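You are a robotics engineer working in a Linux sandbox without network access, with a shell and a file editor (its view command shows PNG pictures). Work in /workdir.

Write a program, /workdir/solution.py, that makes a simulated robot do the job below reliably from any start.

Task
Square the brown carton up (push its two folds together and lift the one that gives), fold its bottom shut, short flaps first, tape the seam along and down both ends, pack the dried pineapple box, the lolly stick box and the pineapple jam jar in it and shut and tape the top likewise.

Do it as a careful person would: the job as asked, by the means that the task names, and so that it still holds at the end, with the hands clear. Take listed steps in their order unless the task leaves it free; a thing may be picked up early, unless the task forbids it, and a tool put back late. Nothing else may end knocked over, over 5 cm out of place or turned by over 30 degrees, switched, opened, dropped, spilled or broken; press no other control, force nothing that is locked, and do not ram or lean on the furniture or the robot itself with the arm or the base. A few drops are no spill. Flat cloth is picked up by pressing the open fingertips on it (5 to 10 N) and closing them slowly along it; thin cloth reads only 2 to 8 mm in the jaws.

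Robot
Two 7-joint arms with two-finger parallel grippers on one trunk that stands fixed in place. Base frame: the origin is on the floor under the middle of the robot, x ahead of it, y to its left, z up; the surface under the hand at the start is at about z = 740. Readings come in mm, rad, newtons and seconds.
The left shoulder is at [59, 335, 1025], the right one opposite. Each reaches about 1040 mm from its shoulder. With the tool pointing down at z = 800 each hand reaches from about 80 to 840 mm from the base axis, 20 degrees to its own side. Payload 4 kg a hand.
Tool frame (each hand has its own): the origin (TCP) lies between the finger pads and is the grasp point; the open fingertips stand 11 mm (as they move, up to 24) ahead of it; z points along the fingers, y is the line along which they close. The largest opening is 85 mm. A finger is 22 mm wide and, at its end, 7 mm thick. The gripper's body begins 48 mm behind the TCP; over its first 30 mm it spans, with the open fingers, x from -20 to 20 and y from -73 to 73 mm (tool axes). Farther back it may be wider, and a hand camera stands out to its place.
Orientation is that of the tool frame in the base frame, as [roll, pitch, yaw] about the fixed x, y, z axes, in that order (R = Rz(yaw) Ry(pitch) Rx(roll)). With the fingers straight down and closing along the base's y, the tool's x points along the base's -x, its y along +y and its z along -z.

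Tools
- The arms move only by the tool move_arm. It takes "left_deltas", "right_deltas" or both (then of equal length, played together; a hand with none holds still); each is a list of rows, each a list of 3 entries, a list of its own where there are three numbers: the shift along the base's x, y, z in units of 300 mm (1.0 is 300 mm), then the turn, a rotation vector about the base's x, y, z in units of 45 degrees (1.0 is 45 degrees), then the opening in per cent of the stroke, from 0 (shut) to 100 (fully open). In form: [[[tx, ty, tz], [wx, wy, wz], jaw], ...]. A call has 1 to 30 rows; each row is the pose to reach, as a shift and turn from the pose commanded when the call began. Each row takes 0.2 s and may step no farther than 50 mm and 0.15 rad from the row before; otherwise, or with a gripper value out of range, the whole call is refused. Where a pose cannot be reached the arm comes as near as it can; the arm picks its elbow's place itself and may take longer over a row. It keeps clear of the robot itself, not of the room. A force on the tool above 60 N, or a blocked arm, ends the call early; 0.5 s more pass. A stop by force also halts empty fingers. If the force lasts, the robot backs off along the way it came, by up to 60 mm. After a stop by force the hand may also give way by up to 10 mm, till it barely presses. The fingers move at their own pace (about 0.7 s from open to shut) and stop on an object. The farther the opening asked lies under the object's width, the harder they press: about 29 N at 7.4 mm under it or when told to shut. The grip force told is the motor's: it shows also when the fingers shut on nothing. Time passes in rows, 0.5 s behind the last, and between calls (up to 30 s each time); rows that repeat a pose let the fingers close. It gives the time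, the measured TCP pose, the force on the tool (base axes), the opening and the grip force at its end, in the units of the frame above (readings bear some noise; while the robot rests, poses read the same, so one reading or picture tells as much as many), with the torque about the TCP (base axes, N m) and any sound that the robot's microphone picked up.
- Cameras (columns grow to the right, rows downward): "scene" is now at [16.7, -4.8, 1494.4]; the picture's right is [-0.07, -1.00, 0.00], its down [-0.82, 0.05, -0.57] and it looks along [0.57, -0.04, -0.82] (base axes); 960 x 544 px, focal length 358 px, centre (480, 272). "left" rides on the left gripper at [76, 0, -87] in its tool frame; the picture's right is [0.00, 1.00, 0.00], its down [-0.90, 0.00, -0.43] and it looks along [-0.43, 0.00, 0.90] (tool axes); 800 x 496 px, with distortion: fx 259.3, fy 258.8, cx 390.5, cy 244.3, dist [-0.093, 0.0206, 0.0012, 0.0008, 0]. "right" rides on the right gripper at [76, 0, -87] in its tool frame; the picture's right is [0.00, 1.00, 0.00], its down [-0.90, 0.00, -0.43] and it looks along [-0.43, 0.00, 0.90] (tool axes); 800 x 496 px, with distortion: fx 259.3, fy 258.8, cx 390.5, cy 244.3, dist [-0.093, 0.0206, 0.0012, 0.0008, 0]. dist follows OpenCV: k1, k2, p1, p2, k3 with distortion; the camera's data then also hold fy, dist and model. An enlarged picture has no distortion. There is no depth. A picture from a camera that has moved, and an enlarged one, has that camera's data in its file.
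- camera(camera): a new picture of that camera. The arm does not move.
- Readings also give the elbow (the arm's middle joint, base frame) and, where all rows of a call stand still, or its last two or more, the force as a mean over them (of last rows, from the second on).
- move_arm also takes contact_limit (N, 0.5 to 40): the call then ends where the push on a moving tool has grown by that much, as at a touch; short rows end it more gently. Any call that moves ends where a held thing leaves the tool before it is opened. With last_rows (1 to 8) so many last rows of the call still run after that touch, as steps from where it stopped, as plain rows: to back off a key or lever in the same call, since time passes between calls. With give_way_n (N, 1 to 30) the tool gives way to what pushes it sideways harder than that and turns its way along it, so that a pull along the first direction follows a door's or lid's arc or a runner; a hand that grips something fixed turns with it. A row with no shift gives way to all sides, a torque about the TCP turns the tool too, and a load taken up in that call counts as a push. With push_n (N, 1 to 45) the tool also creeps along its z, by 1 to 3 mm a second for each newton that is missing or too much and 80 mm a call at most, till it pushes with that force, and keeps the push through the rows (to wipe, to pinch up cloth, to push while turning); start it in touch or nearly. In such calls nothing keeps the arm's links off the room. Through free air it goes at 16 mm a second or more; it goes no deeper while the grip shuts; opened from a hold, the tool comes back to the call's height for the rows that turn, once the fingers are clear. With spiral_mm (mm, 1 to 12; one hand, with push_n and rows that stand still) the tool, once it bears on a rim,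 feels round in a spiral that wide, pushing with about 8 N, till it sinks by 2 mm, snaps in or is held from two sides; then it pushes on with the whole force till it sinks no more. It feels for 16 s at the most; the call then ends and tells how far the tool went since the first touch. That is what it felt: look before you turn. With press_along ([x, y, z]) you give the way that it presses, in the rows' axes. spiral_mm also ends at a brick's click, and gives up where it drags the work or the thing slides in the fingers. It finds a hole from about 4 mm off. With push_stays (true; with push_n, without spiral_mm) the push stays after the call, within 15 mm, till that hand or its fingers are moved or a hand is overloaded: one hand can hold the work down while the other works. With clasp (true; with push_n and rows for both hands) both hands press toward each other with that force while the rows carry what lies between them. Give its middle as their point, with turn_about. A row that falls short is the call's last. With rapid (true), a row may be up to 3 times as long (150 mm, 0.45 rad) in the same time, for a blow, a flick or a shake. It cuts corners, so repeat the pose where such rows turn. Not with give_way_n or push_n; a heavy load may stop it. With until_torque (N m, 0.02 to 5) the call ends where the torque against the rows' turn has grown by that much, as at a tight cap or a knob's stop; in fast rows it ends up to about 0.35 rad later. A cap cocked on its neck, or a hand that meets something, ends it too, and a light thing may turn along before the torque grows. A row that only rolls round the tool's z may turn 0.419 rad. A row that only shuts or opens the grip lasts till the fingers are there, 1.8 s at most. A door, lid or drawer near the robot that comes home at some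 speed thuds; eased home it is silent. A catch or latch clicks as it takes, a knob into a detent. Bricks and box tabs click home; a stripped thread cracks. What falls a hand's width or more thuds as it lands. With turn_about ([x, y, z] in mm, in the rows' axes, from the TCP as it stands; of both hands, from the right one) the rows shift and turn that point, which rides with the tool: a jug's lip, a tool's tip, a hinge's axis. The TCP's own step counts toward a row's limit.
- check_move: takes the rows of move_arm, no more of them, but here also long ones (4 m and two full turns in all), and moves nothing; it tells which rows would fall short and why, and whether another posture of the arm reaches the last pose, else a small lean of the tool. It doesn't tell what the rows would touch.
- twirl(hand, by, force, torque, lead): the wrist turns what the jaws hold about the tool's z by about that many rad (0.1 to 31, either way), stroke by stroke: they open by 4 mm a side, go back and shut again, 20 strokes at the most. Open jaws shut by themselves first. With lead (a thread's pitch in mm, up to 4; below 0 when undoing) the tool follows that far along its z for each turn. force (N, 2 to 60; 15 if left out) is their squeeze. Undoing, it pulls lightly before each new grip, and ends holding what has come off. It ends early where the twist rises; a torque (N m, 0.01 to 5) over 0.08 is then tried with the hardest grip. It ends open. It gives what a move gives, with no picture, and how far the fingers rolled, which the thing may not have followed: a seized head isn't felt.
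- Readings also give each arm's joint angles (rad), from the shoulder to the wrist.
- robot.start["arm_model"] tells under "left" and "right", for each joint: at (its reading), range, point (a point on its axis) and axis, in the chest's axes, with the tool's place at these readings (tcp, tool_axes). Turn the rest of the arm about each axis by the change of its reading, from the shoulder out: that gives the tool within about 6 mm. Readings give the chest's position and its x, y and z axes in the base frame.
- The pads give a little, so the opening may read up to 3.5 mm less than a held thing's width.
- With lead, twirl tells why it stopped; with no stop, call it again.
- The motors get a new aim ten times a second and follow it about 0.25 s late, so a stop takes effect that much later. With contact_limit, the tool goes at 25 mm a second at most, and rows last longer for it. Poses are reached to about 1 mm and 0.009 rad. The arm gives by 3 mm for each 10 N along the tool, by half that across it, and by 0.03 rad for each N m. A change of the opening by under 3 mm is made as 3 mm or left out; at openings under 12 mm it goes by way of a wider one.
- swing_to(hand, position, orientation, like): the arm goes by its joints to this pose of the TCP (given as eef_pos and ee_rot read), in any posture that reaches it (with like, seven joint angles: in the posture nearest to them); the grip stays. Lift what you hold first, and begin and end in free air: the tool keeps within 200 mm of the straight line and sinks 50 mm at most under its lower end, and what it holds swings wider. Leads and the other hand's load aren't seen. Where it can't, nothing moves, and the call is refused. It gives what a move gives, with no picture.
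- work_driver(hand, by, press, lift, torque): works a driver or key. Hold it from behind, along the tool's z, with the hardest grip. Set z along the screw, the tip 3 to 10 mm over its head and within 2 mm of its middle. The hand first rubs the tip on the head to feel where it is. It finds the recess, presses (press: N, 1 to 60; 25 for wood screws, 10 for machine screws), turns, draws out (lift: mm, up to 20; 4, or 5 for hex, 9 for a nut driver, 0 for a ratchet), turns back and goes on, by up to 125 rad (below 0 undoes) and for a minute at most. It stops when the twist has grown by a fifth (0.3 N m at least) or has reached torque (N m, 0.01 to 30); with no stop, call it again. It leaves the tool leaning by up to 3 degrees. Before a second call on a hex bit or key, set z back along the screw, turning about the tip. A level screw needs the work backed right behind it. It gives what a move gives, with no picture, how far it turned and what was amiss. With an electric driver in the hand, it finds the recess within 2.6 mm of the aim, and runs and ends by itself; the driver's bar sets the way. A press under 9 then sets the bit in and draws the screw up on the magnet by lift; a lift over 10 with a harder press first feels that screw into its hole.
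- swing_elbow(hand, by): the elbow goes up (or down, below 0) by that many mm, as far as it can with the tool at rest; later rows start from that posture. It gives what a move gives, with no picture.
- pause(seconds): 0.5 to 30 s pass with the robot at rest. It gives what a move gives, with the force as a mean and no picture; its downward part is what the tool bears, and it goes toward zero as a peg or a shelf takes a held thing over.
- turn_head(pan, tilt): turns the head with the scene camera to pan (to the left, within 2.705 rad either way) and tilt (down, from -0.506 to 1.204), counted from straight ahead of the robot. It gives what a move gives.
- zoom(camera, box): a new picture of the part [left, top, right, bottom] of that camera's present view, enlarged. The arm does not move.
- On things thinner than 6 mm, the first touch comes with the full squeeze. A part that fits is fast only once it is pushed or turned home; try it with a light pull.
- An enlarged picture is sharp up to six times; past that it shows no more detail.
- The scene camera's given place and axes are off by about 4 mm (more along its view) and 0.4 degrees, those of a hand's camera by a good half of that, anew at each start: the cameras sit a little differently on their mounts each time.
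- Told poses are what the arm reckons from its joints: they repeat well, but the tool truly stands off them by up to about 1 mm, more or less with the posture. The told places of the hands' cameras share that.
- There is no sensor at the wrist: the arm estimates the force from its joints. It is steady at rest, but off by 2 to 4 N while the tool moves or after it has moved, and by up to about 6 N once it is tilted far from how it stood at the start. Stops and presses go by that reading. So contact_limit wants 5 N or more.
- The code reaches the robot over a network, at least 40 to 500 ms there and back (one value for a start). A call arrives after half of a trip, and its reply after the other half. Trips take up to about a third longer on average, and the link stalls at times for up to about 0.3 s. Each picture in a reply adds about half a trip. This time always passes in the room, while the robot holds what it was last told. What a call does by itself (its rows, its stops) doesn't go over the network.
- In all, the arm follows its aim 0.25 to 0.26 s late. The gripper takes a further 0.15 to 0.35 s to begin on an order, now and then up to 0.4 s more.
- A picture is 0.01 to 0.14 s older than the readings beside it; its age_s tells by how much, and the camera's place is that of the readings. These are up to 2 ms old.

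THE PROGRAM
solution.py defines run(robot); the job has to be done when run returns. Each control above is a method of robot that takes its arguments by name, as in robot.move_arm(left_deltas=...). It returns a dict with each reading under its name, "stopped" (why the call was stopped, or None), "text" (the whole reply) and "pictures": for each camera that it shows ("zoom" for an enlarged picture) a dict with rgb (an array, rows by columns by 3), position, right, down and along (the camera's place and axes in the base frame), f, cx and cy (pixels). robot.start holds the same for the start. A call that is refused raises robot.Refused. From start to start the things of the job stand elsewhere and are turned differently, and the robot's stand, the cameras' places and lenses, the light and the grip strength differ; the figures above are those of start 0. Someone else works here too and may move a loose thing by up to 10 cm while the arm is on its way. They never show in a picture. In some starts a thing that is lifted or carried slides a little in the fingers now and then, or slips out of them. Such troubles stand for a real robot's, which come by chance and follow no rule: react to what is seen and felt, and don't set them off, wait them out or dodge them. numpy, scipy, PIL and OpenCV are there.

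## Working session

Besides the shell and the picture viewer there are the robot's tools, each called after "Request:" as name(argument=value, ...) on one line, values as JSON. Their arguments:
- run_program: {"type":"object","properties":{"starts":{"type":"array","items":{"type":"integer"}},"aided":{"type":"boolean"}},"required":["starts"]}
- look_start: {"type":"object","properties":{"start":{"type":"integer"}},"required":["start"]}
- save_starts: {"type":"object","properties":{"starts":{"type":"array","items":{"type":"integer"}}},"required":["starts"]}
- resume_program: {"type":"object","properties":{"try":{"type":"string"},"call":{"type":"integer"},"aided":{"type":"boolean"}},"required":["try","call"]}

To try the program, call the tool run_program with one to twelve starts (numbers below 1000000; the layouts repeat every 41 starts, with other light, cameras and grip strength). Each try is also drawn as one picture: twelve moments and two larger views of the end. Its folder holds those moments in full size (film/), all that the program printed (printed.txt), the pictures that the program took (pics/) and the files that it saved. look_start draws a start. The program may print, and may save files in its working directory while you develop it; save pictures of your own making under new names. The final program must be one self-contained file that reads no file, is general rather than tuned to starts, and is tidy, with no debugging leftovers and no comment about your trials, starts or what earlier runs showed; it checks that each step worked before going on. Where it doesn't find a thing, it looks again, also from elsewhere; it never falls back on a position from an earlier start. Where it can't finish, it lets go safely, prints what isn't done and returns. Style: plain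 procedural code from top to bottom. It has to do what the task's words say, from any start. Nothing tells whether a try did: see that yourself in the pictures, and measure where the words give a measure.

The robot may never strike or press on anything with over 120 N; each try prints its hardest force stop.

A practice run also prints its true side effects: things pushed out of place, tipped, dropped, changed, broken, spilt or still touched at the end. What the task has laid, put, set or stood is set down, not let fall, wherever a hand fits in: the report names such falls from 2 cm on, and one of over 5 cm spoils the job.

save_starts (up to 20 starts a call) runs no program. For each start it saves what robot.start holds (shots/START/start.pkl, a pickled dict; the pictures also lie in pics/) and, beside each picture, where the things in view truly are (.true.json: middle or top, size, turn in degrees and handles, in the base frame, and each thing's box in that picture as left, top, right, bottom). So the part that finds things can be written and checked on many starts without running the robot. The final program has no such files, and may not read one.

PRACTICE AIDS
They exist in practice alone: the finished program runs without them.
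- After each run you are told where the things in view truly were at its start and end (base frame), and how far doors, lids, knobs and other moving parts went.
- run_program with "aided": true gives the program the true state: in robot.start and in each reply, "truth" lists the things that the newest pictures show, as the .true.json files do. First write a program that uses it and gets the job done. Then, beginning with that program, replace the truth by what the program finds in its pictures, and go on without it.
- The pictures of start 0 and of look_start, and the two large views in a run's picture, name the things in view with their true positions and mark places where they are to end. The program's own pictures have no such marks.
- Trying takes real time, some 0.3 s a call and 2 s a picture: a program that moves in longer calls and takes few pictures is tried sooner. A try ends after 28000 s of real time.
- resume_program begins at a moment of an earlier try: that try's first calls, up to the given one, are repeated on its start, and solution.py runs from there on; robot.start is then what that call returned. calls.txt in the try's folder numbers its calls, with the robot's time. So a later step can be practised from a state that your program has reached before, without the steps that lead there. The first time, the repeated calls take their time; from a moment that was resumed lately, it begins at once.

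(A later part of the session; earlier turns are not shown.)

```bash
cd /workdir && cat dev/build.py dev/dropg.sh dev/ed.py dev/off.py dev/idx.py dev/q.sh; ls dev
```

```text
"build.py MODE FIRST LAST [TRY]: MODE aid = truth, see = vision + log, final"
import os,sys,glob,pickle,py_compile
mode=sys.argv[1]; R=lambda p:open('/workdir/'+p).read()
s=R('src/a_base.py')+(R('src/b_see.py') if mode!='aid' else '')+R('src/c_job.py')
if mode!='final':
    first,last=int(sys.argv[2]),int(sys.argv[3]); saved=''
    if len(sys.argv)>4:
        t=sys.argv[4].split('_')+['*']; d=glob.glob(f'/workdir/runs/{int(t[0]):03d}_start{t[1]}')[0]; b=open(f'{d}/state{first}.pkl','rb').read(); saved=b.hex(); print('resume',d.split('/')[-1],'call',pickle.loads(b)['n'])
    s+=R('dev/tap.py')+(R('dev/aid.py') if mode=='aid' else R('dev/cmp.py'))+f'\nFIRST,LAST={first},{last}\nSAVED="{saved}"\n'
if os.environ.get('X'): s+=R(os.environ['X'])
open('/workdir/solution.py','w').write(s); py_compile.compile('/workdir/solution.py',doraise=True)
#!/bin/bash
# dropg.sh PLAN FIRST LAST [TRY]
cd /workdir; (echo; echo "PLAN=$1"; cat dev/xg.py) > dev/xx.py; X=dev/xx.py python3 dev/build.py see $2 $3 $4
class F:
    def __init__(s,p): s.p='/workdir/src/'+p; s.t=open(s.p).read()
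    def rep(s,a,n,c=1):
        assert s.t.count(a)==c,(a,s.t.count(a)); s.t=s.t.replace(a,n)
    def fn(s,name,new):
        i=s.t.index('\ndef '+name+'(')+1; import re
        m=re.search(r'\n\n\n(?=\S)',s.t[i:]); j=i+m.start() if m else len(s.t)-1
        s.t=s.t[:i]+new.strip('\n')+s.t[j:] if new.strip() else s.t[:i]+s.t[j+3:]
    def save(s): open(s.p,'w').write(s.t)
A,B,C=F('a_base.py'),F('b_see.py'),F('c_job.py')
def save(): A.save();B.save();C.save()
"offline access to the vision code"
import sys,time; sys.path.insert(0,'/workdir/dev')
from idx import index
from vis import load, Image
exec(open('/workdir/src/a_base.py').read()+open('/workdir/src/b_see.py').read())
np.set_printoptions(precision=1,suppress=True,linewidth=220)
def nomount(): state['mounts']={c:(np.zeros(3),np.eye(3)) for c in('scene','left','right')}
nomount()
def pic(p): 
    P=develop(load(p),'scene' if 'zoom' in p or 'scene' in p else p.split('_')[-1][:-4]); P['path']=p; return P
def truebox(t):
    T=t['all']; return (np.array(T['brown carton']['centre'])+T['brown carton back wall']['centre'])/2,T['brown carton']['yaw'],180-T['brown carton back wall']['now']
def draw(P,parts,pad=40,w=480,colour=None):
    im=(np.clip(cv2.cvtColor(P['pixels'],cv2.COLOR_HSV2RGB),0,1)*255).astype(np.uint8)
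    if colour: im=cv2.cvtColor((likeness(P,colour)*127+128).astype(np.uint8),cv2.COLOR_GRAY2RGB)
    o=[cv2.convexHull(project(P,p).astype(np.float32))[:,0] for p,_ in parts]; c=np.vstack(o); m=(c.min(0)+c.max(0))/2; h=max((c.max(0)-c.min(0))*[1,1.33])/2+pad; k=w/2/h
    A=np.array([[k,0,w/2-k*m[0]],[0,k,w*.375-k*m[1]]]); im=cv2.warpAffine(im,A,(w,int(w*.75)))
    for x in o: cv2.polylines(im,[((x@A[:,:2].T+A[:,2])*16).astype(np.int32)],True,(0,255,0),1,cv2.LINE_AA,4)
    cv2.putText(im,P['path'].split('start')[-1].replace('/pics',''),(3,12),0,.4,(255,0,255)); return im
def sheet(ims,cols=4):
    ims=ims+[ims[0]*0]*(-len(ims)%cols); Image.fromarray(np.vstack([np.hstack(ims[i:i+cols]) for i in range(0,len(ims),cols)])).save('/tmp/m.png')

def cal(I):
    nomount(); o=[]
    for p,t in I:
        if 'calibrate' in (t['where']+[''])[0] and 'zoom' not in p:
            h=p.split('_')[-1][:-4]; state['reply']=t['reply']; P=pic(p); calibrate_hand(h,P); c,y,a=truebox(t)
            f,q,_=fit(P,lambda x,y,w:tube(x,y,w,2),[c[0],c[1],y],(0,0,0),(8,8,4)); o.append(f-[c[0],c[1],y])
    return o
"index of pictures in a run: (png, t-json dict)"
import glob,json,os,re
def index(run):
    d=glob.glob('/workdir/runs/'+run)[0]
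    pics=sorted(p for p in glob.glob(d+'/pics/*.png') if not os.path.basename(p).startswith('000_')); num=lambda p:int(re.search(r'\d+',os.path.basename(p)).group()); pics.sort(key=num)
    ts=sorted(glob.glob(d+'/t[0-9]*.json'),key=num)
    out=[]; T=[json.load(open(t)) for t in ts]
    # turn_head also gives a scene picture
    while len(pics)>len(T) and pics[0].endswith('scene.png') and pics[1].endswith('scene.png'): pics.pop(0)
    for p,t,n in zip(pics,T,ts): t['n']=num(n); out.append((p,t))
    return out
if __name__=='__main__':
    import sys
    for p,t in index(sys.argv[1]): print(os.path.basename(p),t['n'],t['where'])
#!/bin/bash
# compact log
/workdir/dev/lg.sh $1 $2 $3 | sed -E 's/ t90 p(88|89|90|91|92)//; s/ lb90 rb90//; s/move_ //; s/o22.1//; s/stopped in row/stop/; s/\((right|left) hand\): the force on the tool changed by as much.*/touch/' | grep -v "zoom\|camera\|rest:\|take_post\|^gun" | grep -E "${4:-.}" | cut -c1-${W:-170}
aid.py
build.py
c.py
clear.py
cmp.py
drop.sh
dropg.sh
e1.py
e10.py
e11.py
e12.py
e2.py
e3.py
e4.py
e5.py
e6.py
e7.py
e8.py
e9.py
ed.py
g.py
idx.py
k2.py
kin.py
layouts.py
lg.sh
lib0.py
mk.sh
mock.py
mont.py
off.py
q.sh
resave.py
sim.py
square_v1.py
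st.py
tap.py
vis.py
x.py
x1.py
xg.py
xx.py
```

```bash
cd /workdir && cat dev/xg.py dev/tap.py dev/cmp.py dev/lg.sh /tmp/t6.py
```

```text
# ---- deliberate drops of the goods, to practise the recovery
import random
_move = move
DROP = dict(plan=[], rows=0)
def goods_status(): return ' '.join(f"{n[:3]}{np.array(DEV['T'][n]['centre']).astype(int)}y{DEV['T'][n]['yaw']:.0f}t{DEV['T'][n]['tilt']}" for n in SIZES if n in DEV['T'])
def move(left=None, right=None, step=40, **k):
    k['step'] = step
    if DROP['plan'] and left is not None and 'left' in state['held'] and k.get('holding'):
        phase, share = DROP['plan'][0]; DROP['rows'] += 1
        if DROP['rows'] == phase:
            rows = spread({'left': left if isinstance(left, list) else [left]}, step, k.get('twist', 7.5))['left']; n = max(1, int(len(rows) * share)); o = aim('left')[2]
            _move(left=rows[:n] + [opened(p, o + 14) for p in (rows[n:] + rows[-1:] * 3)[:3]], **{**k, 'holding': False, 'touch': None, 'step': step * 1.01}); wait(1); _move(left=opened(aim('left'), o))
            DROP['plan'].pop(0); DROP['rows'] = 0; at = aim('left')[0]; state['robot'].camera(camera='left'); note(DEV['n'], 'DROP', phase, share, at, goods_status())
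            raise Hitch('dropped on purpose')
    return _move(left, right, **k)
_carry = carry_out
def carry_out(task, step, *a):
    if step is pack: DROP.update(plan=list(PLAN[a[0][:3]]), rows=0)
    r = _carry(task, step, *a); DROP['plan'] = []
    if step is pack: note('PACKED' if r else 'FAILED', a[0], goods_status())
    return r or step is pack


# ================= development shim (never in the final program)
import pickle, json, sys, traceback
np.set_printoptions(precision=1, suppress=True, linewidth=250)
DEV = dict(T={}, n=0, log=open('log.txt', 'w'), fresh=[])
def say(*a): print(*a); print(*a, file=DEV['log'])
def note(*a): print(*a, file=DEV['log']); DEV['log'].flush()
def true_box():
    T = DEV['T']; f = T['brown carton']; F = np.array(f['centre'], float); b = T.get('brown carton back wall')
    ex = heading(f['yaw']); phi = 180 - b['now']; a = np.array(b['axis']); B = np.array(b['centre'], float)
    return (F + B) / 2, f['yaw'], phi, a
def status():
    T = DEV['T']; o = []
    if 'brown carton back wall' in T:
        c, yaw, phi, a = true_box(); o.append(f"C{c} y{yaw:.0f} t{T['brown carton']['tilt']} p{phi:.0f}")
    for n, t in sorted(T.items()):
        if 'flap' in n and abs(t['now']) > 2.5: o.append(''.join(x[0] for x in n.split()[2:4]) + f"{t['now']:.0f}")
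    g = T.get('red tape gun')
    if g and 'red tape gun' in DEV['fresh'] and DEV.get('gun'): o = [f"G{np.round(g['centre']).astype(int)} y{g['yaw']:.0f} t{g['tilt']}"] + o[:1]
    return ' '.join(o)
class Tap:
    def __init__(s, r): s.r = r; s.start = r.start; s.Refused = r.Refused; s.keep(r.start)
    def keep(s, r):
        DEV['T'].update({t['name']: t for t in r.get('truth', [])}); DEV['fresh'] = [t['name'] for t in r.get('truth', [])]
    def __getattr__(s, name):
        def call(**k):
            where = [f'{f.name}:{f.lineno}' for f in traceback.extract_stack()[:-1] if f.filename.endswith('solution.py') and f.name not in ('move', 'run', 'approach', 'grip', 'photo', 'zoom_on', 'carry_out', 'photo_from_above', 'logged')][-2:]
            DEV['n'] += 1; DEV['gun'] = 'gun' in ''.join(where[-1:])
            try: r = getattr(s.r, name)(**k)
            except s.Refused as e: note(DEV['n'], name, *where, 'REFUSED', e); raise
            s.keep(r)
            if name in ('camera', 'zoom'):
                json.dump(dict(truth=r.get('truth'), all=DEV['T'], where=where, carton={k: np.array(v).tolist() for k, v in state.get('carton', {}).items()}, reply={k: v for k, v in state['reply'].items() if k not in ('pictures', 'truth', 'text', 'arm_model')}), open(f"t{DEV['n']:03d}.json", 'w'))
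                return r
            extra = [l[:170] for l in r['text'].split('\n') if not l.startswith(('clock', 'left_', 'right_', 'chest', 'head', 'left joints', 'right joints', 'stops so'))]
            hs = [h for h in HANDS if h + '_deltas' in k or k.get('hand') == h]
            note(DEV['n'], f"t{r['clock']:.0f}", name[:5], where[-1], status(), *[f"|{h[0]} {np.round(r[h + '_eef_pos']).astype(int)} F{np.round(r[h + '_wrist_force']).astype(int)} o{r[h + '_opening']:.1f}/{r[h + '_grip_force']:.0f} q{np.array(r[h + '_joint angles'])}".replace('  ', ' ').replace('[ ', '[') for h in hs], *extra)
            return r
        return call
def dev_begin(robot):
    tap = Tap(robot)
    if SAVED:
        saved = pickle.loads(bytes.fromhex(SAVED)); DEV['T'] = {**saved.pop('T'), **DEV['T']}; DEV['n'] = saved.pop('n'); state.update(saved); state['robot'] = tap
    else: begin(tap)
def dev_save(k):
    d={a: b for a, b in state.items() if a not in ('robot', 'picture')}
    if 'view' in d: d['view']={**d['view'], 'pixels': np.zeros(d['view']['pixels'].shape[:2] + (0,))}
    pickle.dump({**d, 'reply': {a: b for a, b in state['reply'].items() if a != 'pictures'}, 'T': DEV['T'], 'n': DEV['n']}, open(f'state{k}.pkl', 'wb'))
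_print = print
def print(*a, **k):
    _print(*a, **k)
    if not k: note('!!', DEV['n'], *a)
def say(*a): print(*a)
def run(robot):
    dev_begin(robot)
    for k, step in list(enumerate(STEPS))[FIRST:LAST + 1]:
        dev_save(k); note(f"== {k} {step[0]} call {DEV['n']} t{state['reply']['clock']:.0f}", status())
        if not carry_out(*step): say('GAVE UP', k, DEV['n'], status()); state['robot'].camera(camera='scene'); return
    dev_save(k + 1); say('== end', DEV['n'], state['reply']['clock'], status())


# ================= logging of what vision finds (development only)
def truth_of(who, f):
    T = DEV['T']
    try:
        if 'hang' in who:
            g = T['red tape gun']; p, R = measured('right'); c = np.array(g['centre']); d = unit(c - np.array(g['handles'][0])); w = unit(np.cross(d, -R[:, 1])); u = turn(w, -10.) @ d
            return np.array([math.degrees(math.atan2(u @ R[:, 2], u @ R[:, 0])), u @ (p - c), w @ (p - c)])
        if 'gun' in who: g = T['red tape gun']; t = [*g['centre'][:2], g['yaw']] if len(f) < 4 else [*g['handles'][0][:2], g['yaw'], g['handles'][0][2], 0, g['tilt']]
        elif 'tray' in who: g = T['teal goods tray']; t = [*g['centre'][:2], g['yaw']]
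        elif 'good' in who or 'pack' in who and 'carton' not in who and 'unmoved' not in who: g = min((T[n] for n in SIZES), key=lambda g: np.linalg.norm(g['centre'][:2] - f[:2])); t = [*g['centre'][:2], g['yaw']]
        else: c, y, a, _ = true_box(); t = [*c[:2], y, a]
        t = np.array(t[:len(f)], float); t[2:3] = f[2:3] + wrap(t[2:3] - f[2:3], 180); return t
    except KeyError: return None
def _fit(*a, _f=fit):
    f, q = _f(*a); who = ' '.join([x.name for x in traceback.extract_stack()[:-1] if x.filename.endswith('solution.py') and x.name not in ('run', 'carry_out', 'seek', '<genexpr>', 'straight_carton', 'logged')][-2:]); t = truth_of(who, f)
    note(DEV['n'], 'FIT', who, f, f'q{q:.2f}', '' if t is None else f'err{f - t}'); return f, q
fit = _fit
def watch(f):
    def logged(*a):
        r = f(*a); note(DEV['n'], 'SEE', f.__name__, r); return r
    return logged
def lit(across, height, _f=lit):
    along = range(-80, 81, 5); w = tint(state['picture'], along, [-HALF_WIDE], np.arange(755, 825, 5) - state['carton']['centre'][2])
    note(DEV['n'], 'SEE lit', across, height, round(float(tint(state['picture'], along, [across], [height])[2] / w[2]), 2)); return _f(across, height)
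def taped(picture, along, heights, _f=taped):
    card = tint(picture, along, (-52, -46, -40, 40, 46, 52), heights)[1]
    note(DEV['n'], 'SEE taped', int(np.mean(along)), int(np.mean(heights)), [round(float(tint(picture, along, s * np.arange(6, 18, 3), heights)[1] - card), 2) for s in (-1, 1)]); return _f(picture, along, heights)
#!/bin/bash
# lg.sh TRY[_START] FROM TO [q]
t=${1%%_*}; s=${1#*_}; [ "$s" = "$1" ] && s='*'
f=$(ls -d /workdir/runs/$(printf %03d $((10#$t)))_start$s | head -1)/log.txt
awk -v a=$2 -v b=$3 '($1+0>=a && $1+0<=b){p=1} ($1+0>b){p=0} p' $f | { if [ "$4" = q ]; then cat; else sed -E 's/ q\[[^]]*\]//g'; fi; } | sed -E 's/\[ +/[/g; s/  +/ /g; s/\. / /g' | cut -c1-${W:-230}
exec(open('/workdir/dev/off.py').read())
ims=[]
for s,lo,hi in ((102,383,417),(104,387,403)):
    I=index(f'062_start{s}'); g=np.array(I[-1][1]['all'][JAR]['centre'])
    for p,t in I:
        if lo<=t['n']<=hi and 'carton' not in t['where'][0]:
            P=pic(p)
            if len(sample(P,g[None])): ims.append(draw(P,[(g+block((-1,1),(-1,1),(-1,1)),0)],w=300,pad=P['f']*65/np.linalg.norm(P['position']-g))); print(p[-14:],t['n'],t['where'])
sheet(ims[:15],5)
```

```bash
cd /workdir && grep -n "held thing\|left the tool" runs/051_start30/log.txt | cut -c1-260 | tail -5; tail -8 runs/051_start30/log.txt | cut -c1-260; for r in runs/062_start*; do echo $r; grep -E "DROP|PACKED|FAILED" $r/log.txt | cut -c1-200; done
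```

```text
44:40 t110 move_ tip_over:481 C[ 429.5 -200.5  869. ] y-89 t90 p89 |l [438 -54 879] F[1 0 1] o60.0/0 q[0.4 1.  0.1 1.2 -0.9 1.5 -1.8] |r [431 -348 874] F[2 2 -2] o60.4/0 q[-0.8 1.2 -0.7 1.4 -0.1 1.6 1.4] stopped in row 3 (right hand): the held thing left the t
236:217 t592 move_ pack:649 C[ 430. -200.  790.] y90 t90 p88 bb90 fb90 lb90 rb90 |l [411 114 869] F[1 0 0] o47.6/0 q[0.3 0.4 0.  2.1 -0.6 0.6 -1.4] stopped in row 5 (left hand): the held thing left the tool; the commanded pose is now the measured one
237:HITCH 12 pack 217 stopped in row 5 (left hand): the held thing left the tool C[ 430. -200.  790.] y90 t90 p88 bb90 fb90 lb90 rb90
212 t582 move_ look_from_above:761 C[ 430. -200.  790.] y90 t90 p88 bb90 fb90 lb90 rb90 |l [469 106 967] F[1 1 0] o54.8/0 q[0.4 0.5 -0.1 1.5 0.1 1.2 -0.6]
213 camera left look_from_above:761 shot:754
214 t586 move_ pack:642 C[ 430. -200.  790.] y90 t90 p88 bb90 fb90 lb90 rb90 |l [411 114 849] F[1 -1 2] o68.0/0 q[0.3 0.5 0.  2.1 -0.6 0.6 -1.3]
215 t589 move_ pack:643 C[ 430. -200.  790.] y90 t90 p88 bb90 fb90 lb90 rb90 |l [411 113 789] F[1 1 2] o68.0/0 q[0.2 0.6 -0.1 2.1 -0.8 0.4 -1.2]
216 t591 move_ pack:645 C[ 430. -200.  790.] y90 t90 p88 bb90 fb90 lb90 rb90 |l [411 113 790] F[1 1 2] o52.0/19 q[0.2 0.6 -0.1 2.1 -0.8 0.4 -1.2]
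217 t592 move_ pack:649 C[ 430. -200.  790.] y90 t90 p88 bb90 fb90 lb90 rb90 |l [411 114 869] F[1 0 0] o47.6/0 q[0.3 0.4 0.  2.1 -0.6 0.6 -1.4] stopped in row 5 (left hand): the held thing left the tool; the commanded pose is now the measured one
HITCH 12 pack 217 stopped in row 5 (left hand): the held thing left the tool C[ 430. -200.  790.] y90 t90 p88 bb90 fb90 lb90 rb90
218 camera scene
runs/062_start102
234 DROP 1 0.6 [484.6 169.3 962.3] dri[496 189 764]y65t0 lol[573 148 759]y56t0 pin[437 241 774]y56t0
249 DROP 1 1.0 [482.2 159.7 982.3] dri[491 182 764]y74t0 lol[573 148 759]y56t0 pin[437 241 774]y56t0
266 DROP 2 0.25 [460.2   3.4 982.3] dri[470  33 765]y64t5 lol[573 148 759]y56t0 pin[436 241 774]y56t0
285 DROP 3 0.1 [ 431.8 -194.   953. ] dri[ 433 -186  767]y107t0 lol[573 148 759]y56t0 pin[436 241 774]y56t0
PACKED dried pineapple box dri[ 433 -186  767]y107t0 lol[573 148 759]y56t0 pin[436 241 774]y56t0
309 DROP 1 0.6 [553.7 120.9 953.5] dri[ 433 -186  767]y107t0 lol[570 143 759]y48t0 pin[436 241 774]y56t0
324 DROP 1 1.0 [547.9 118.8 973.5] dri[ 433 -186  767]y107t0 lol[560 136 759]y35t0 pin[437 241 774]y55t0
341 DROP 2 0.25 [521.1   8.  973.5] dri[ 433 -186  767]y107t0 lol[508  13 760]y8t15 pin[437 241 774]y55t0
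360 DROP 2 0.95 [ 430.2 -201.3  973.5] dri[ 431 -187  767]y109t0 lol[ 422 -189  802]y-89t0 pin[437 241 774]y55t0
PACKED lolly stick box dri[ 431 -187  767]y109t0 lol[ 422 -189  802]y-89t0 pin[437 241 774]y55t0
383 DROP 1 0.6 [436.  249.4 969.4] dri[ 431 -187  767]y109t0 lol[ 422 -189  802]y-89t0 pin[268 247 766]y-116t98
FAILED pineapple jam jar dri[ 431 -187  767]y109t0 lol[ 422 -189  802]y-89t0 pin[268 249 766]y-112t98
runs/062_start104
240 DROP 1 0.6 [478.5 176.5 962.3] dri[478 196 764]y-95t0 lol[404 229 759]y-105t0 pin[564 186 774]y-105t0
255 DROP 1 1.0 [474.5 165.3 982.3] dri[476 185 764]y-98t0 lol[404 229 759]y-105t0 pin[564 186 774]y-105t0
272 DROP 2 0.25 [453.7   5.1 982.3] dri[457  87 767]y-124t7 lol[404 229 759]y-105t0 pin[564 186 774]y-105t0
291 DROP 3 0.1 [ 430.7 -193.2  953. ] dri[ 449 -170  767]y-95t0 lol[404 229 759]y-105t0 pin[564 186 774]y-105t0
PACKED dried pineapple box dri[ 449 -170  767]y-95t0 lol[404 229 759]y-105t0 pin[564 186 774]y-105t0
315 DROP 1 0.6 [396.1 198.8 953.5] dri[ 449 -170  767]y-95t0 lol[397 225 759]y-93t0 pin[564 186 774]y-105t0
330 DROP 1 1.0 [394.7 194.3 973.5] dri[ 449 -170  767]y-95t0 lol[397 216 759]y-89t0 pin[564 186 774]y-105t0
347 DROP 2 0.25 [411.9  18.  973.5] dri[ 449 -170  767]y-95t0 lol[407  56 755]y-71t0 pin[564 186 774]y-105t0
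364 DROP 2 0.95 [ 431.3 -196.8  973.5] dri[ 448 -170  767]y-96t2 lol[ 394 -159  770]y-90t90 pin[564 186 774]y-105t0
PACKED lolly stick box dri[ 448 -170  767]y-96t2 lol[ 394 -159  770]y-90t90 pin[564 186 774]y-105t0
387 DROP 1 0.6 [568.1 195.3 969.4] dri[ 448 -170  767]y-96t2 lol[ 394 -159  770]y-90t90 pin[825 301 766]y-16t98
FAILED pineapple jam jar dri[ 448 -170  767]y-96t2 lol[ 394 -159  770]y-90t90 pin[825 301 766]y-16t98
```

```bash
cd /workdir && python3 /tmp/t6.py | tail -20
```

```text
s/430_left.png 383 ['pack:1260']
/437_scene.png 390 ['spot_good:574', 'seek:534']
s/440_left.png 393 ['spot_good:574', 'seek:530']
s/443_left.png 396 ['take_good:1226', 'look_closer:581']
s/450_zoom.png 403 ['spot_good:574', 'seek:535']
s/452_left.png 405 ['take_good:1226', 'look_closer:581']
s/463_zoom.png 415 ['spot_good:574', 'seek:535']
s/465_left.png 417 ['take_good:1226', 'look_closer:581']
s/439_zoom.png 393 ['spot_good:574', 'seek:535']
/440_scene.png 394 ['spot_good:574', 'seek:534']
s/441_zoom.png 395 ['spot_good:574', 'seek:535']
s/448_zoom.png 402 ['spot_good:574', 'seek:535']
/449_scene.png 403 ['spot_good:574', 'seek:534']
```

View /tmp/m.png

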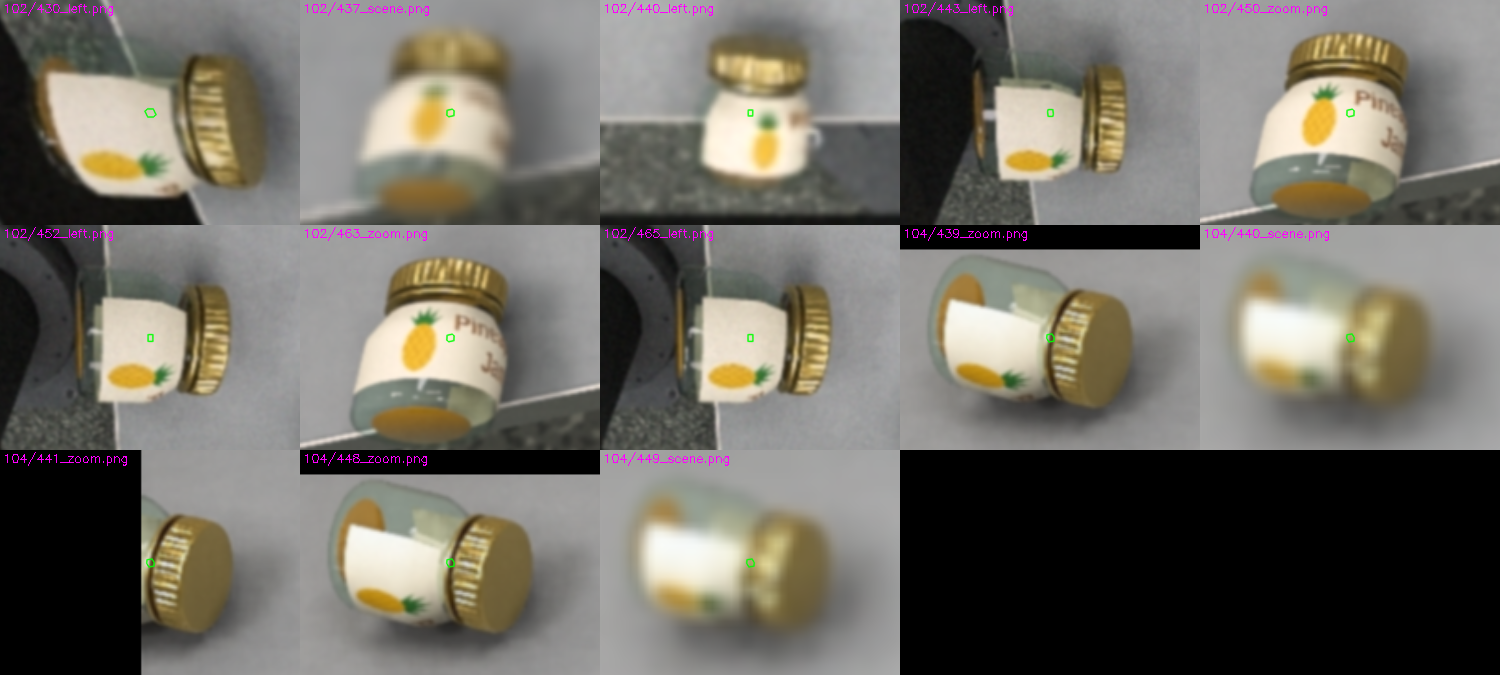

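```bash
cd /workdir && cp -r src src_ctx9a && python3 dev/build.py see 0 17
```

```text
(no output)
```

Request:
run_program(starts=[123,124,126,127,128,129,130,131,132,133], aided=true)

```text
start 123: the program ran to its end; ended at 987 s after 439 calls; force stops 0; side effects: none; picture: runs/063_start123/film.png
truly, at the start (base frame, mm): brown carton middle [475.0, -175.0, 742.0], turned -84.0 degrees; dried pineapple box middle [589.0, 125.0, 764.0], turned -166.0 degrees; brown carton inside top [433.0, -179.0, 823.0], turned -84.0 degrees; lolly stick box middle [569.0, 207.0, 759.0], turned -166.0 degrees; pineapple jam jar middle [608.0, 47.0, 774.0], turned -166.0 degrees; teal goods tray middle [588.0, 130.0, 745.0], turned -166.0 degrees; brown carton back wall middle [492.0, -334.0, 751.0], turned to 178.0 degrees (shut 90.0, open 0.0); brown carton left wall middle [472.0, -145.0, 748.0], turned to 2.0 degrees (shut 90.0, open 0.0); brown carton back top flap middle [580.0, -324.0, 751.0], turned to 0.0 degrees (shut 90.0, open 0.0); brown carton back bottom flap middle [404.0, -343.0, 751.0], turned to 0.0 degrees (shut 90.0, open 0.0); brown carton front top flap middle [564.0, -165.0, 742.0], turned to 0.0 degrees (shut 90.0, open 0.0); brown carton left top flap middle [557.0, -136.0, 748.0], turned to 0.0 degrees (shut 90.0, open 0.0); brown carton front bottom flap middle [387.0, -184.0, 742.0], turned to 0.0 degrees (shut 90.0, open 0.0); brown carton left bottom flap middle [388.0, -154.0, 748.0], turned to 0.0 degrees (shut 90.0, open 0.0); red tape gun middle [455.0, -505.0, 769.0], turned -9.0 degrees; carton leaflet middle [815.0, -288.0, 873.0], turned -99.0 degrees
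truly, at the end (base frame, mm): brown carton middle [511.0, -202.0, 790.0], turned -90.0 degrees; dried pineapple box middle [427.0, -243.0, 767.0], turned -89.0 degrees; lolly stick box middle [427.0, -242.0, 802.0], turned -89.0 degrees; pineapple jam jar middle [426.0, -143.0, 777.0], turned 15.0 degrees; brown carton right top flap middle [428.0, -275.0, 834.0], turned to 90.0 degrees (shut 90.0, open 0.0); brown carton right wall middle [429.0, -316.0, 790.0], turned to 88.2 degrees (shut 90.0, open 0.0); red tape gun middle [459.0, -504.0, 769.0], turned -8.0 degrees; brown carton back top flap middle [388.0, -206.0, 838.0], turned to 90.3 degrees (shut 90.0, open 0.0); brown carton front top flap middle [471.0, -202.0, 838.0], turned to 90.3 degrees (shut 90.0, open 0.0); brown carton right bottom flap middle [428.0, -275.0, 745.0], turned to 89.7 degrees (shut 90.0, open 0.0); brown carton back wall middle [348.0, -206.0, 790.0], turned to 91.8 degrees (shut 90.0, open 0.0); brown carton left top flap middle [431.0, -133.0, 834.0], turned to 90.0 degrees (shut 90.0, open 0.0); brown carton back bottom flap middle [388.0, -206.0, 742.0], turned to 90.0 degrees (shut 90.0, open 0.0); brown carton front bottom flap middle [471.0, -202.0, 742.0], turned to 90.0 degrees (shut 90.0, open 0.0)
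truly, parts that move: brown carton back wall turns from 90 (shut) to 0 (open) degrees: 178 at the start, 49.5 to 178 on the way, 91.8 at the end; brown carton left wall turns from 90 (shut) to 0 (open) degrees: 2 at the start, 2 to 130.5 on the way, 88.2 at the end; brown carton back top flap turns from 90 (shut) to 0 (open) degrees: 0 at the start, -0.9 to 90.3 on the way, 90.3 at the end; brown carton back bottom flap turns from 90 (shut) to 0 (open) degrees: 0 at the start, 0 to 90.3 on the way, 90 at the end; brown carton front top flap turns from 90 (shut) to 0 (open) degrees: 0 at the start, -1.5 to 90.4 on the way, 90.3 at the end; brown carton left top flap turns from 90 (shut) to 0 (open) degrees: 0 at the start, 0 to 94 on the way, 90 at the end; brown carton front bottom flap turns from 90 (shut) to 0 (open) degrees: 0 at the start, 0 to 90.4 on the way, 90 at the end; brown carton left bottom flap turns from 90 (shut) to 0 (open) degrees: 0 at the start, 0 to 93 on the way, 89.7 at the end
== end 439 986.7 C[ 429.5 -204.   790. ] y-90 t90 p88 bb90 bt90 fb90 ft90 lb90 lt90 rb90 rt90

start 124: the program ran to its end; ended at 820 s after 423 calls; force stops 0; side effects: none; picture: runs/063_start124/film.png
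truly, at the start (base frame, mm): brown carton middle [496.0, -41.0, 742.0], turned -99.0 degrees; dried pineapple box middle [570.0, 239.0, 764.0], turned 130.0 degrees; brown carton inside top [455.0, -35.0, 823.0], turned -99.0 degrees; lolly stick box middle [635.0, 293.0, 759.0], turned 130.0 degrees; pineapple jam jar middle [508.0, 188.0, 774.0], turned 130.0 degrees; teal goods tray middle [574.0, 242.0, 745.0], turned 130.0 degrees; brown carton left wall middle [501.0, -12.0, 748.0], turned to 2.0 degrees (shut 90.0, open 0.0); brown carton front bottom flap middle [408.0, -28.0, 742.0], turned to 0.0 degrees (shut 90.0, open 0.0); brown carton left bottom flap middle [417.0, 1.0, 748.0], turned to 0.0 degrees (shut 90.0, open 0.0); brown carton back wall middle [472.0, -199.0, 751.0], turned to 178.0 degrees (shut 90.0, open 0.0); brown carton back bottom flap middle [384.0, -186.0, 751.0], turned to 0.0 degrees (shut 90.0, open 0.0); brown carton left top flap middle [585.0, -24.0, 748.0], turned to 0.0 degrees (shut 90.0, open 0.0); brown carton front top flap middle [584.0, -55.0, 742.0], turned to 0.0 degrees (shut 90.0, open 0.0); brown carton back top flap middle [560.0, -213.0, 751.0], turned to 0.0 degrees (shut 90.0, open 0.0); carton leaflet middle [810.0, -150.0, 873.0], turned -90.0 degrees; red tape gun middle [469.0, -437.0, 769.0], turned -2.0 degrees
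truly, at the end (base frame, mm): brown carton middle [347.0, -202.0, 790.0], turned 90.0 degrees; dried pineapple box middle [430.0, -161.0, 767.0], turned 90.0 degrees; brown carton inside top [429.0, -202.0, 748.0], turned 90.0 degrees; lolly stick box middle [430.0, -159.0, 802.0], turned 91.0 degrees; pineapple jam jar middle [324.0, -54.0, 770.0], turned 64.0 degrees; brown carton left top flap middle [429.0, -311.0, 875.0], turned to 0.0 degrees (shut 90.0, open 0.0); brown carton left wall middle [429.0, -311.0, 790.0], turned to 88.1 degrees (shut 90.0, open 0.0); brown carton back top flap middle [510.0, -197.0, 879.0], turned to 0.6 degrees (shut 90.0, open 0.0); brown carton front top flap middle [347.0, -202.0, 879.0], turned to 0.9 degrees (shut 90.0, open 0.0); red tape gun middle [413.0, -661.0, 769.0], turned -5.0 degrees; brown carton left bottom flap middle [427.0, -270.0, 746.0], turned to 89.9 degrees (shut 90.0, open 0.0); brown carton back wall middle [510.0, -197.0, 790.0], turned to 91.9 degrees (shut 90.0, open 0.0); brown carton right top flap middle [428.0, -87.0, 875.0], turned to -0.0 degrees (shut 90.0, open 0.0); teal goods tray middle [574.0, 242.0, 745.0], turned 130.0 degrees; brown carton front bottom flap middle [387.0, -202.0, 742.0], turned to 90.2 degrees (shut 90.0, open 0.0); brown carton back bottom flap middle [470.0, -197.0, 742.0], turned to 90.2 degrees (shut 90.0, open 0.0)
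truly, parts that move: brown carton left wall turns from 90 (shut) to 0 (open) degrees: 2 at the start, 2 to 131 on the way, 88.1 at the end; brown carton front bottom flap turns from 90 (shut) to 0 (open) degrees: 0 at the start, 0 to 90.4 on the way, 90.2 at the end; brown carton left bottom flap turns from 90 (shut) to 0 (open) degrees: 0 at the start, 0 to 94.6 on the way, 89.9 at the end; brown carton back wall turns from 90 (shut) to 0 (open) degrees: 178 at the start, 49 to 178 on the way, 91.9 at the end; brown carton back bottom flap turns from 90 (shut) to 0 (open) degrees: 0 at the start, 0 to 90.3 on the way, 90.2 at the end; brown carton left top flap turns from 90 (shut) to 0 (open) degrees: 0 at the start, 0 to 0 on the way, 0 at the end; brown carton front top flap turns from 90 (shut) to 0 (open) degrees: 0 at the start, -1.4 to 2.1 on the way, 0.9 at the end; brown carton back top flap turns from 90 (shut) to 0 (open) degrees: 0 at the start, -0.8 to 2.3 on the way, 0.6 at the end
While trying to tape the bottom to the other end: stopped in row 29 (right hand): the held thing left the tool
While trying to tape the bottom to the other end: stopped in row 13 (right hand): the held thing left the tool
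While trying to tape the bottom to the other end: stopped in row 5 (right hand): the held thing left the tool
While trying to pack the pineapple jam jar: stopped in row 11 (left hand): the held thing left the tool
While trying to pack the pineapple jam jar: the pineapple jam jar is not to be found
While trying to pack the pineapple jam jar: the pineapple jam jar is not to be found
While trying to pack the pineapple jam jar: the pineapple jam jar is not to be found
While trying to pack the pineapple jam jar: the pineapple jam jar is not to be found
While trying to pack the pineapple jam jar: the pineapple jam jar is not to be found
While trying to pack the pineapple jam jar: the pineapple jam jar is not to be found
While trying to pack the pineapple jam jar: the pineapple jam jar is not to be found
GAVE UP 12 422 C[ 428.5 -199.5  790. ] y90 t90 p88 bb90 fb90 lb90 rb90

start 126: the program ran to its end; ended at 1255 s after 521 calls; force stops 0; side effects: none; picture: runs/063_start126/film.png
truly, at the start (base frame, mm): brown carton middle [450.0, -184.0, 742.0], turned -100.0 degrees; dried pineapple box middle [583.0, 154.0, 764.0], turned 82.0 degrees; brown carton inside top [408.0, -177.0, 823.0], turned -100.0 degrees; lolly stick box middle [667.0, 143.0, 759.0], turned 82.0 degrees; pineapple jam jar middle [504.0, 164.0, 774.0], turned 82.0 degrees; brown carton back wall middle [423.0, -341.0, 751.0], turned to 178.0 degrees (shut 90.0, open 0.0); brown carton back top flap middle [510.0, -356.0, 751.0], turned to 0.0 degrees (shut 90.0, open 0.0); brown carton back bottom flap middle [335.0, -326.0, 751.0], turned to 0.0 degrees (shut 90.0, open 0.0); brown carton front top flap middle [537.0, -199.0, 742.0], turned to 0.0 degrees (shut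 90.0, open 0.0); brown carton left wall middle [455.0, -154.0, 748.0], turned to 2.0 degrees (shut 90.0, open 0.0); brown carton left top flap middle [538.0, -168.0, 748.0], turned to 0.0 degrees (shut 90.0, open 0.0); brown carton front bottom flap middle [362.0, -169.0, 742.0], turned to 0.0 degrees (shut 90.0, open 0.0); brown carton left bottom flap middle [371.0, -140.0, 748.0], turned to 0.0 degrees (shut 90.0, open 0.0); teal goods tray middle [588.0, 153.0, 745.0], turned 82.0 degrees; red tape gun middle [477.0, -572.0, 769.0], turned -1.0 degrees; carton leaflet middle [815.0, -261.0, 873.0], turned -94.0 degrees
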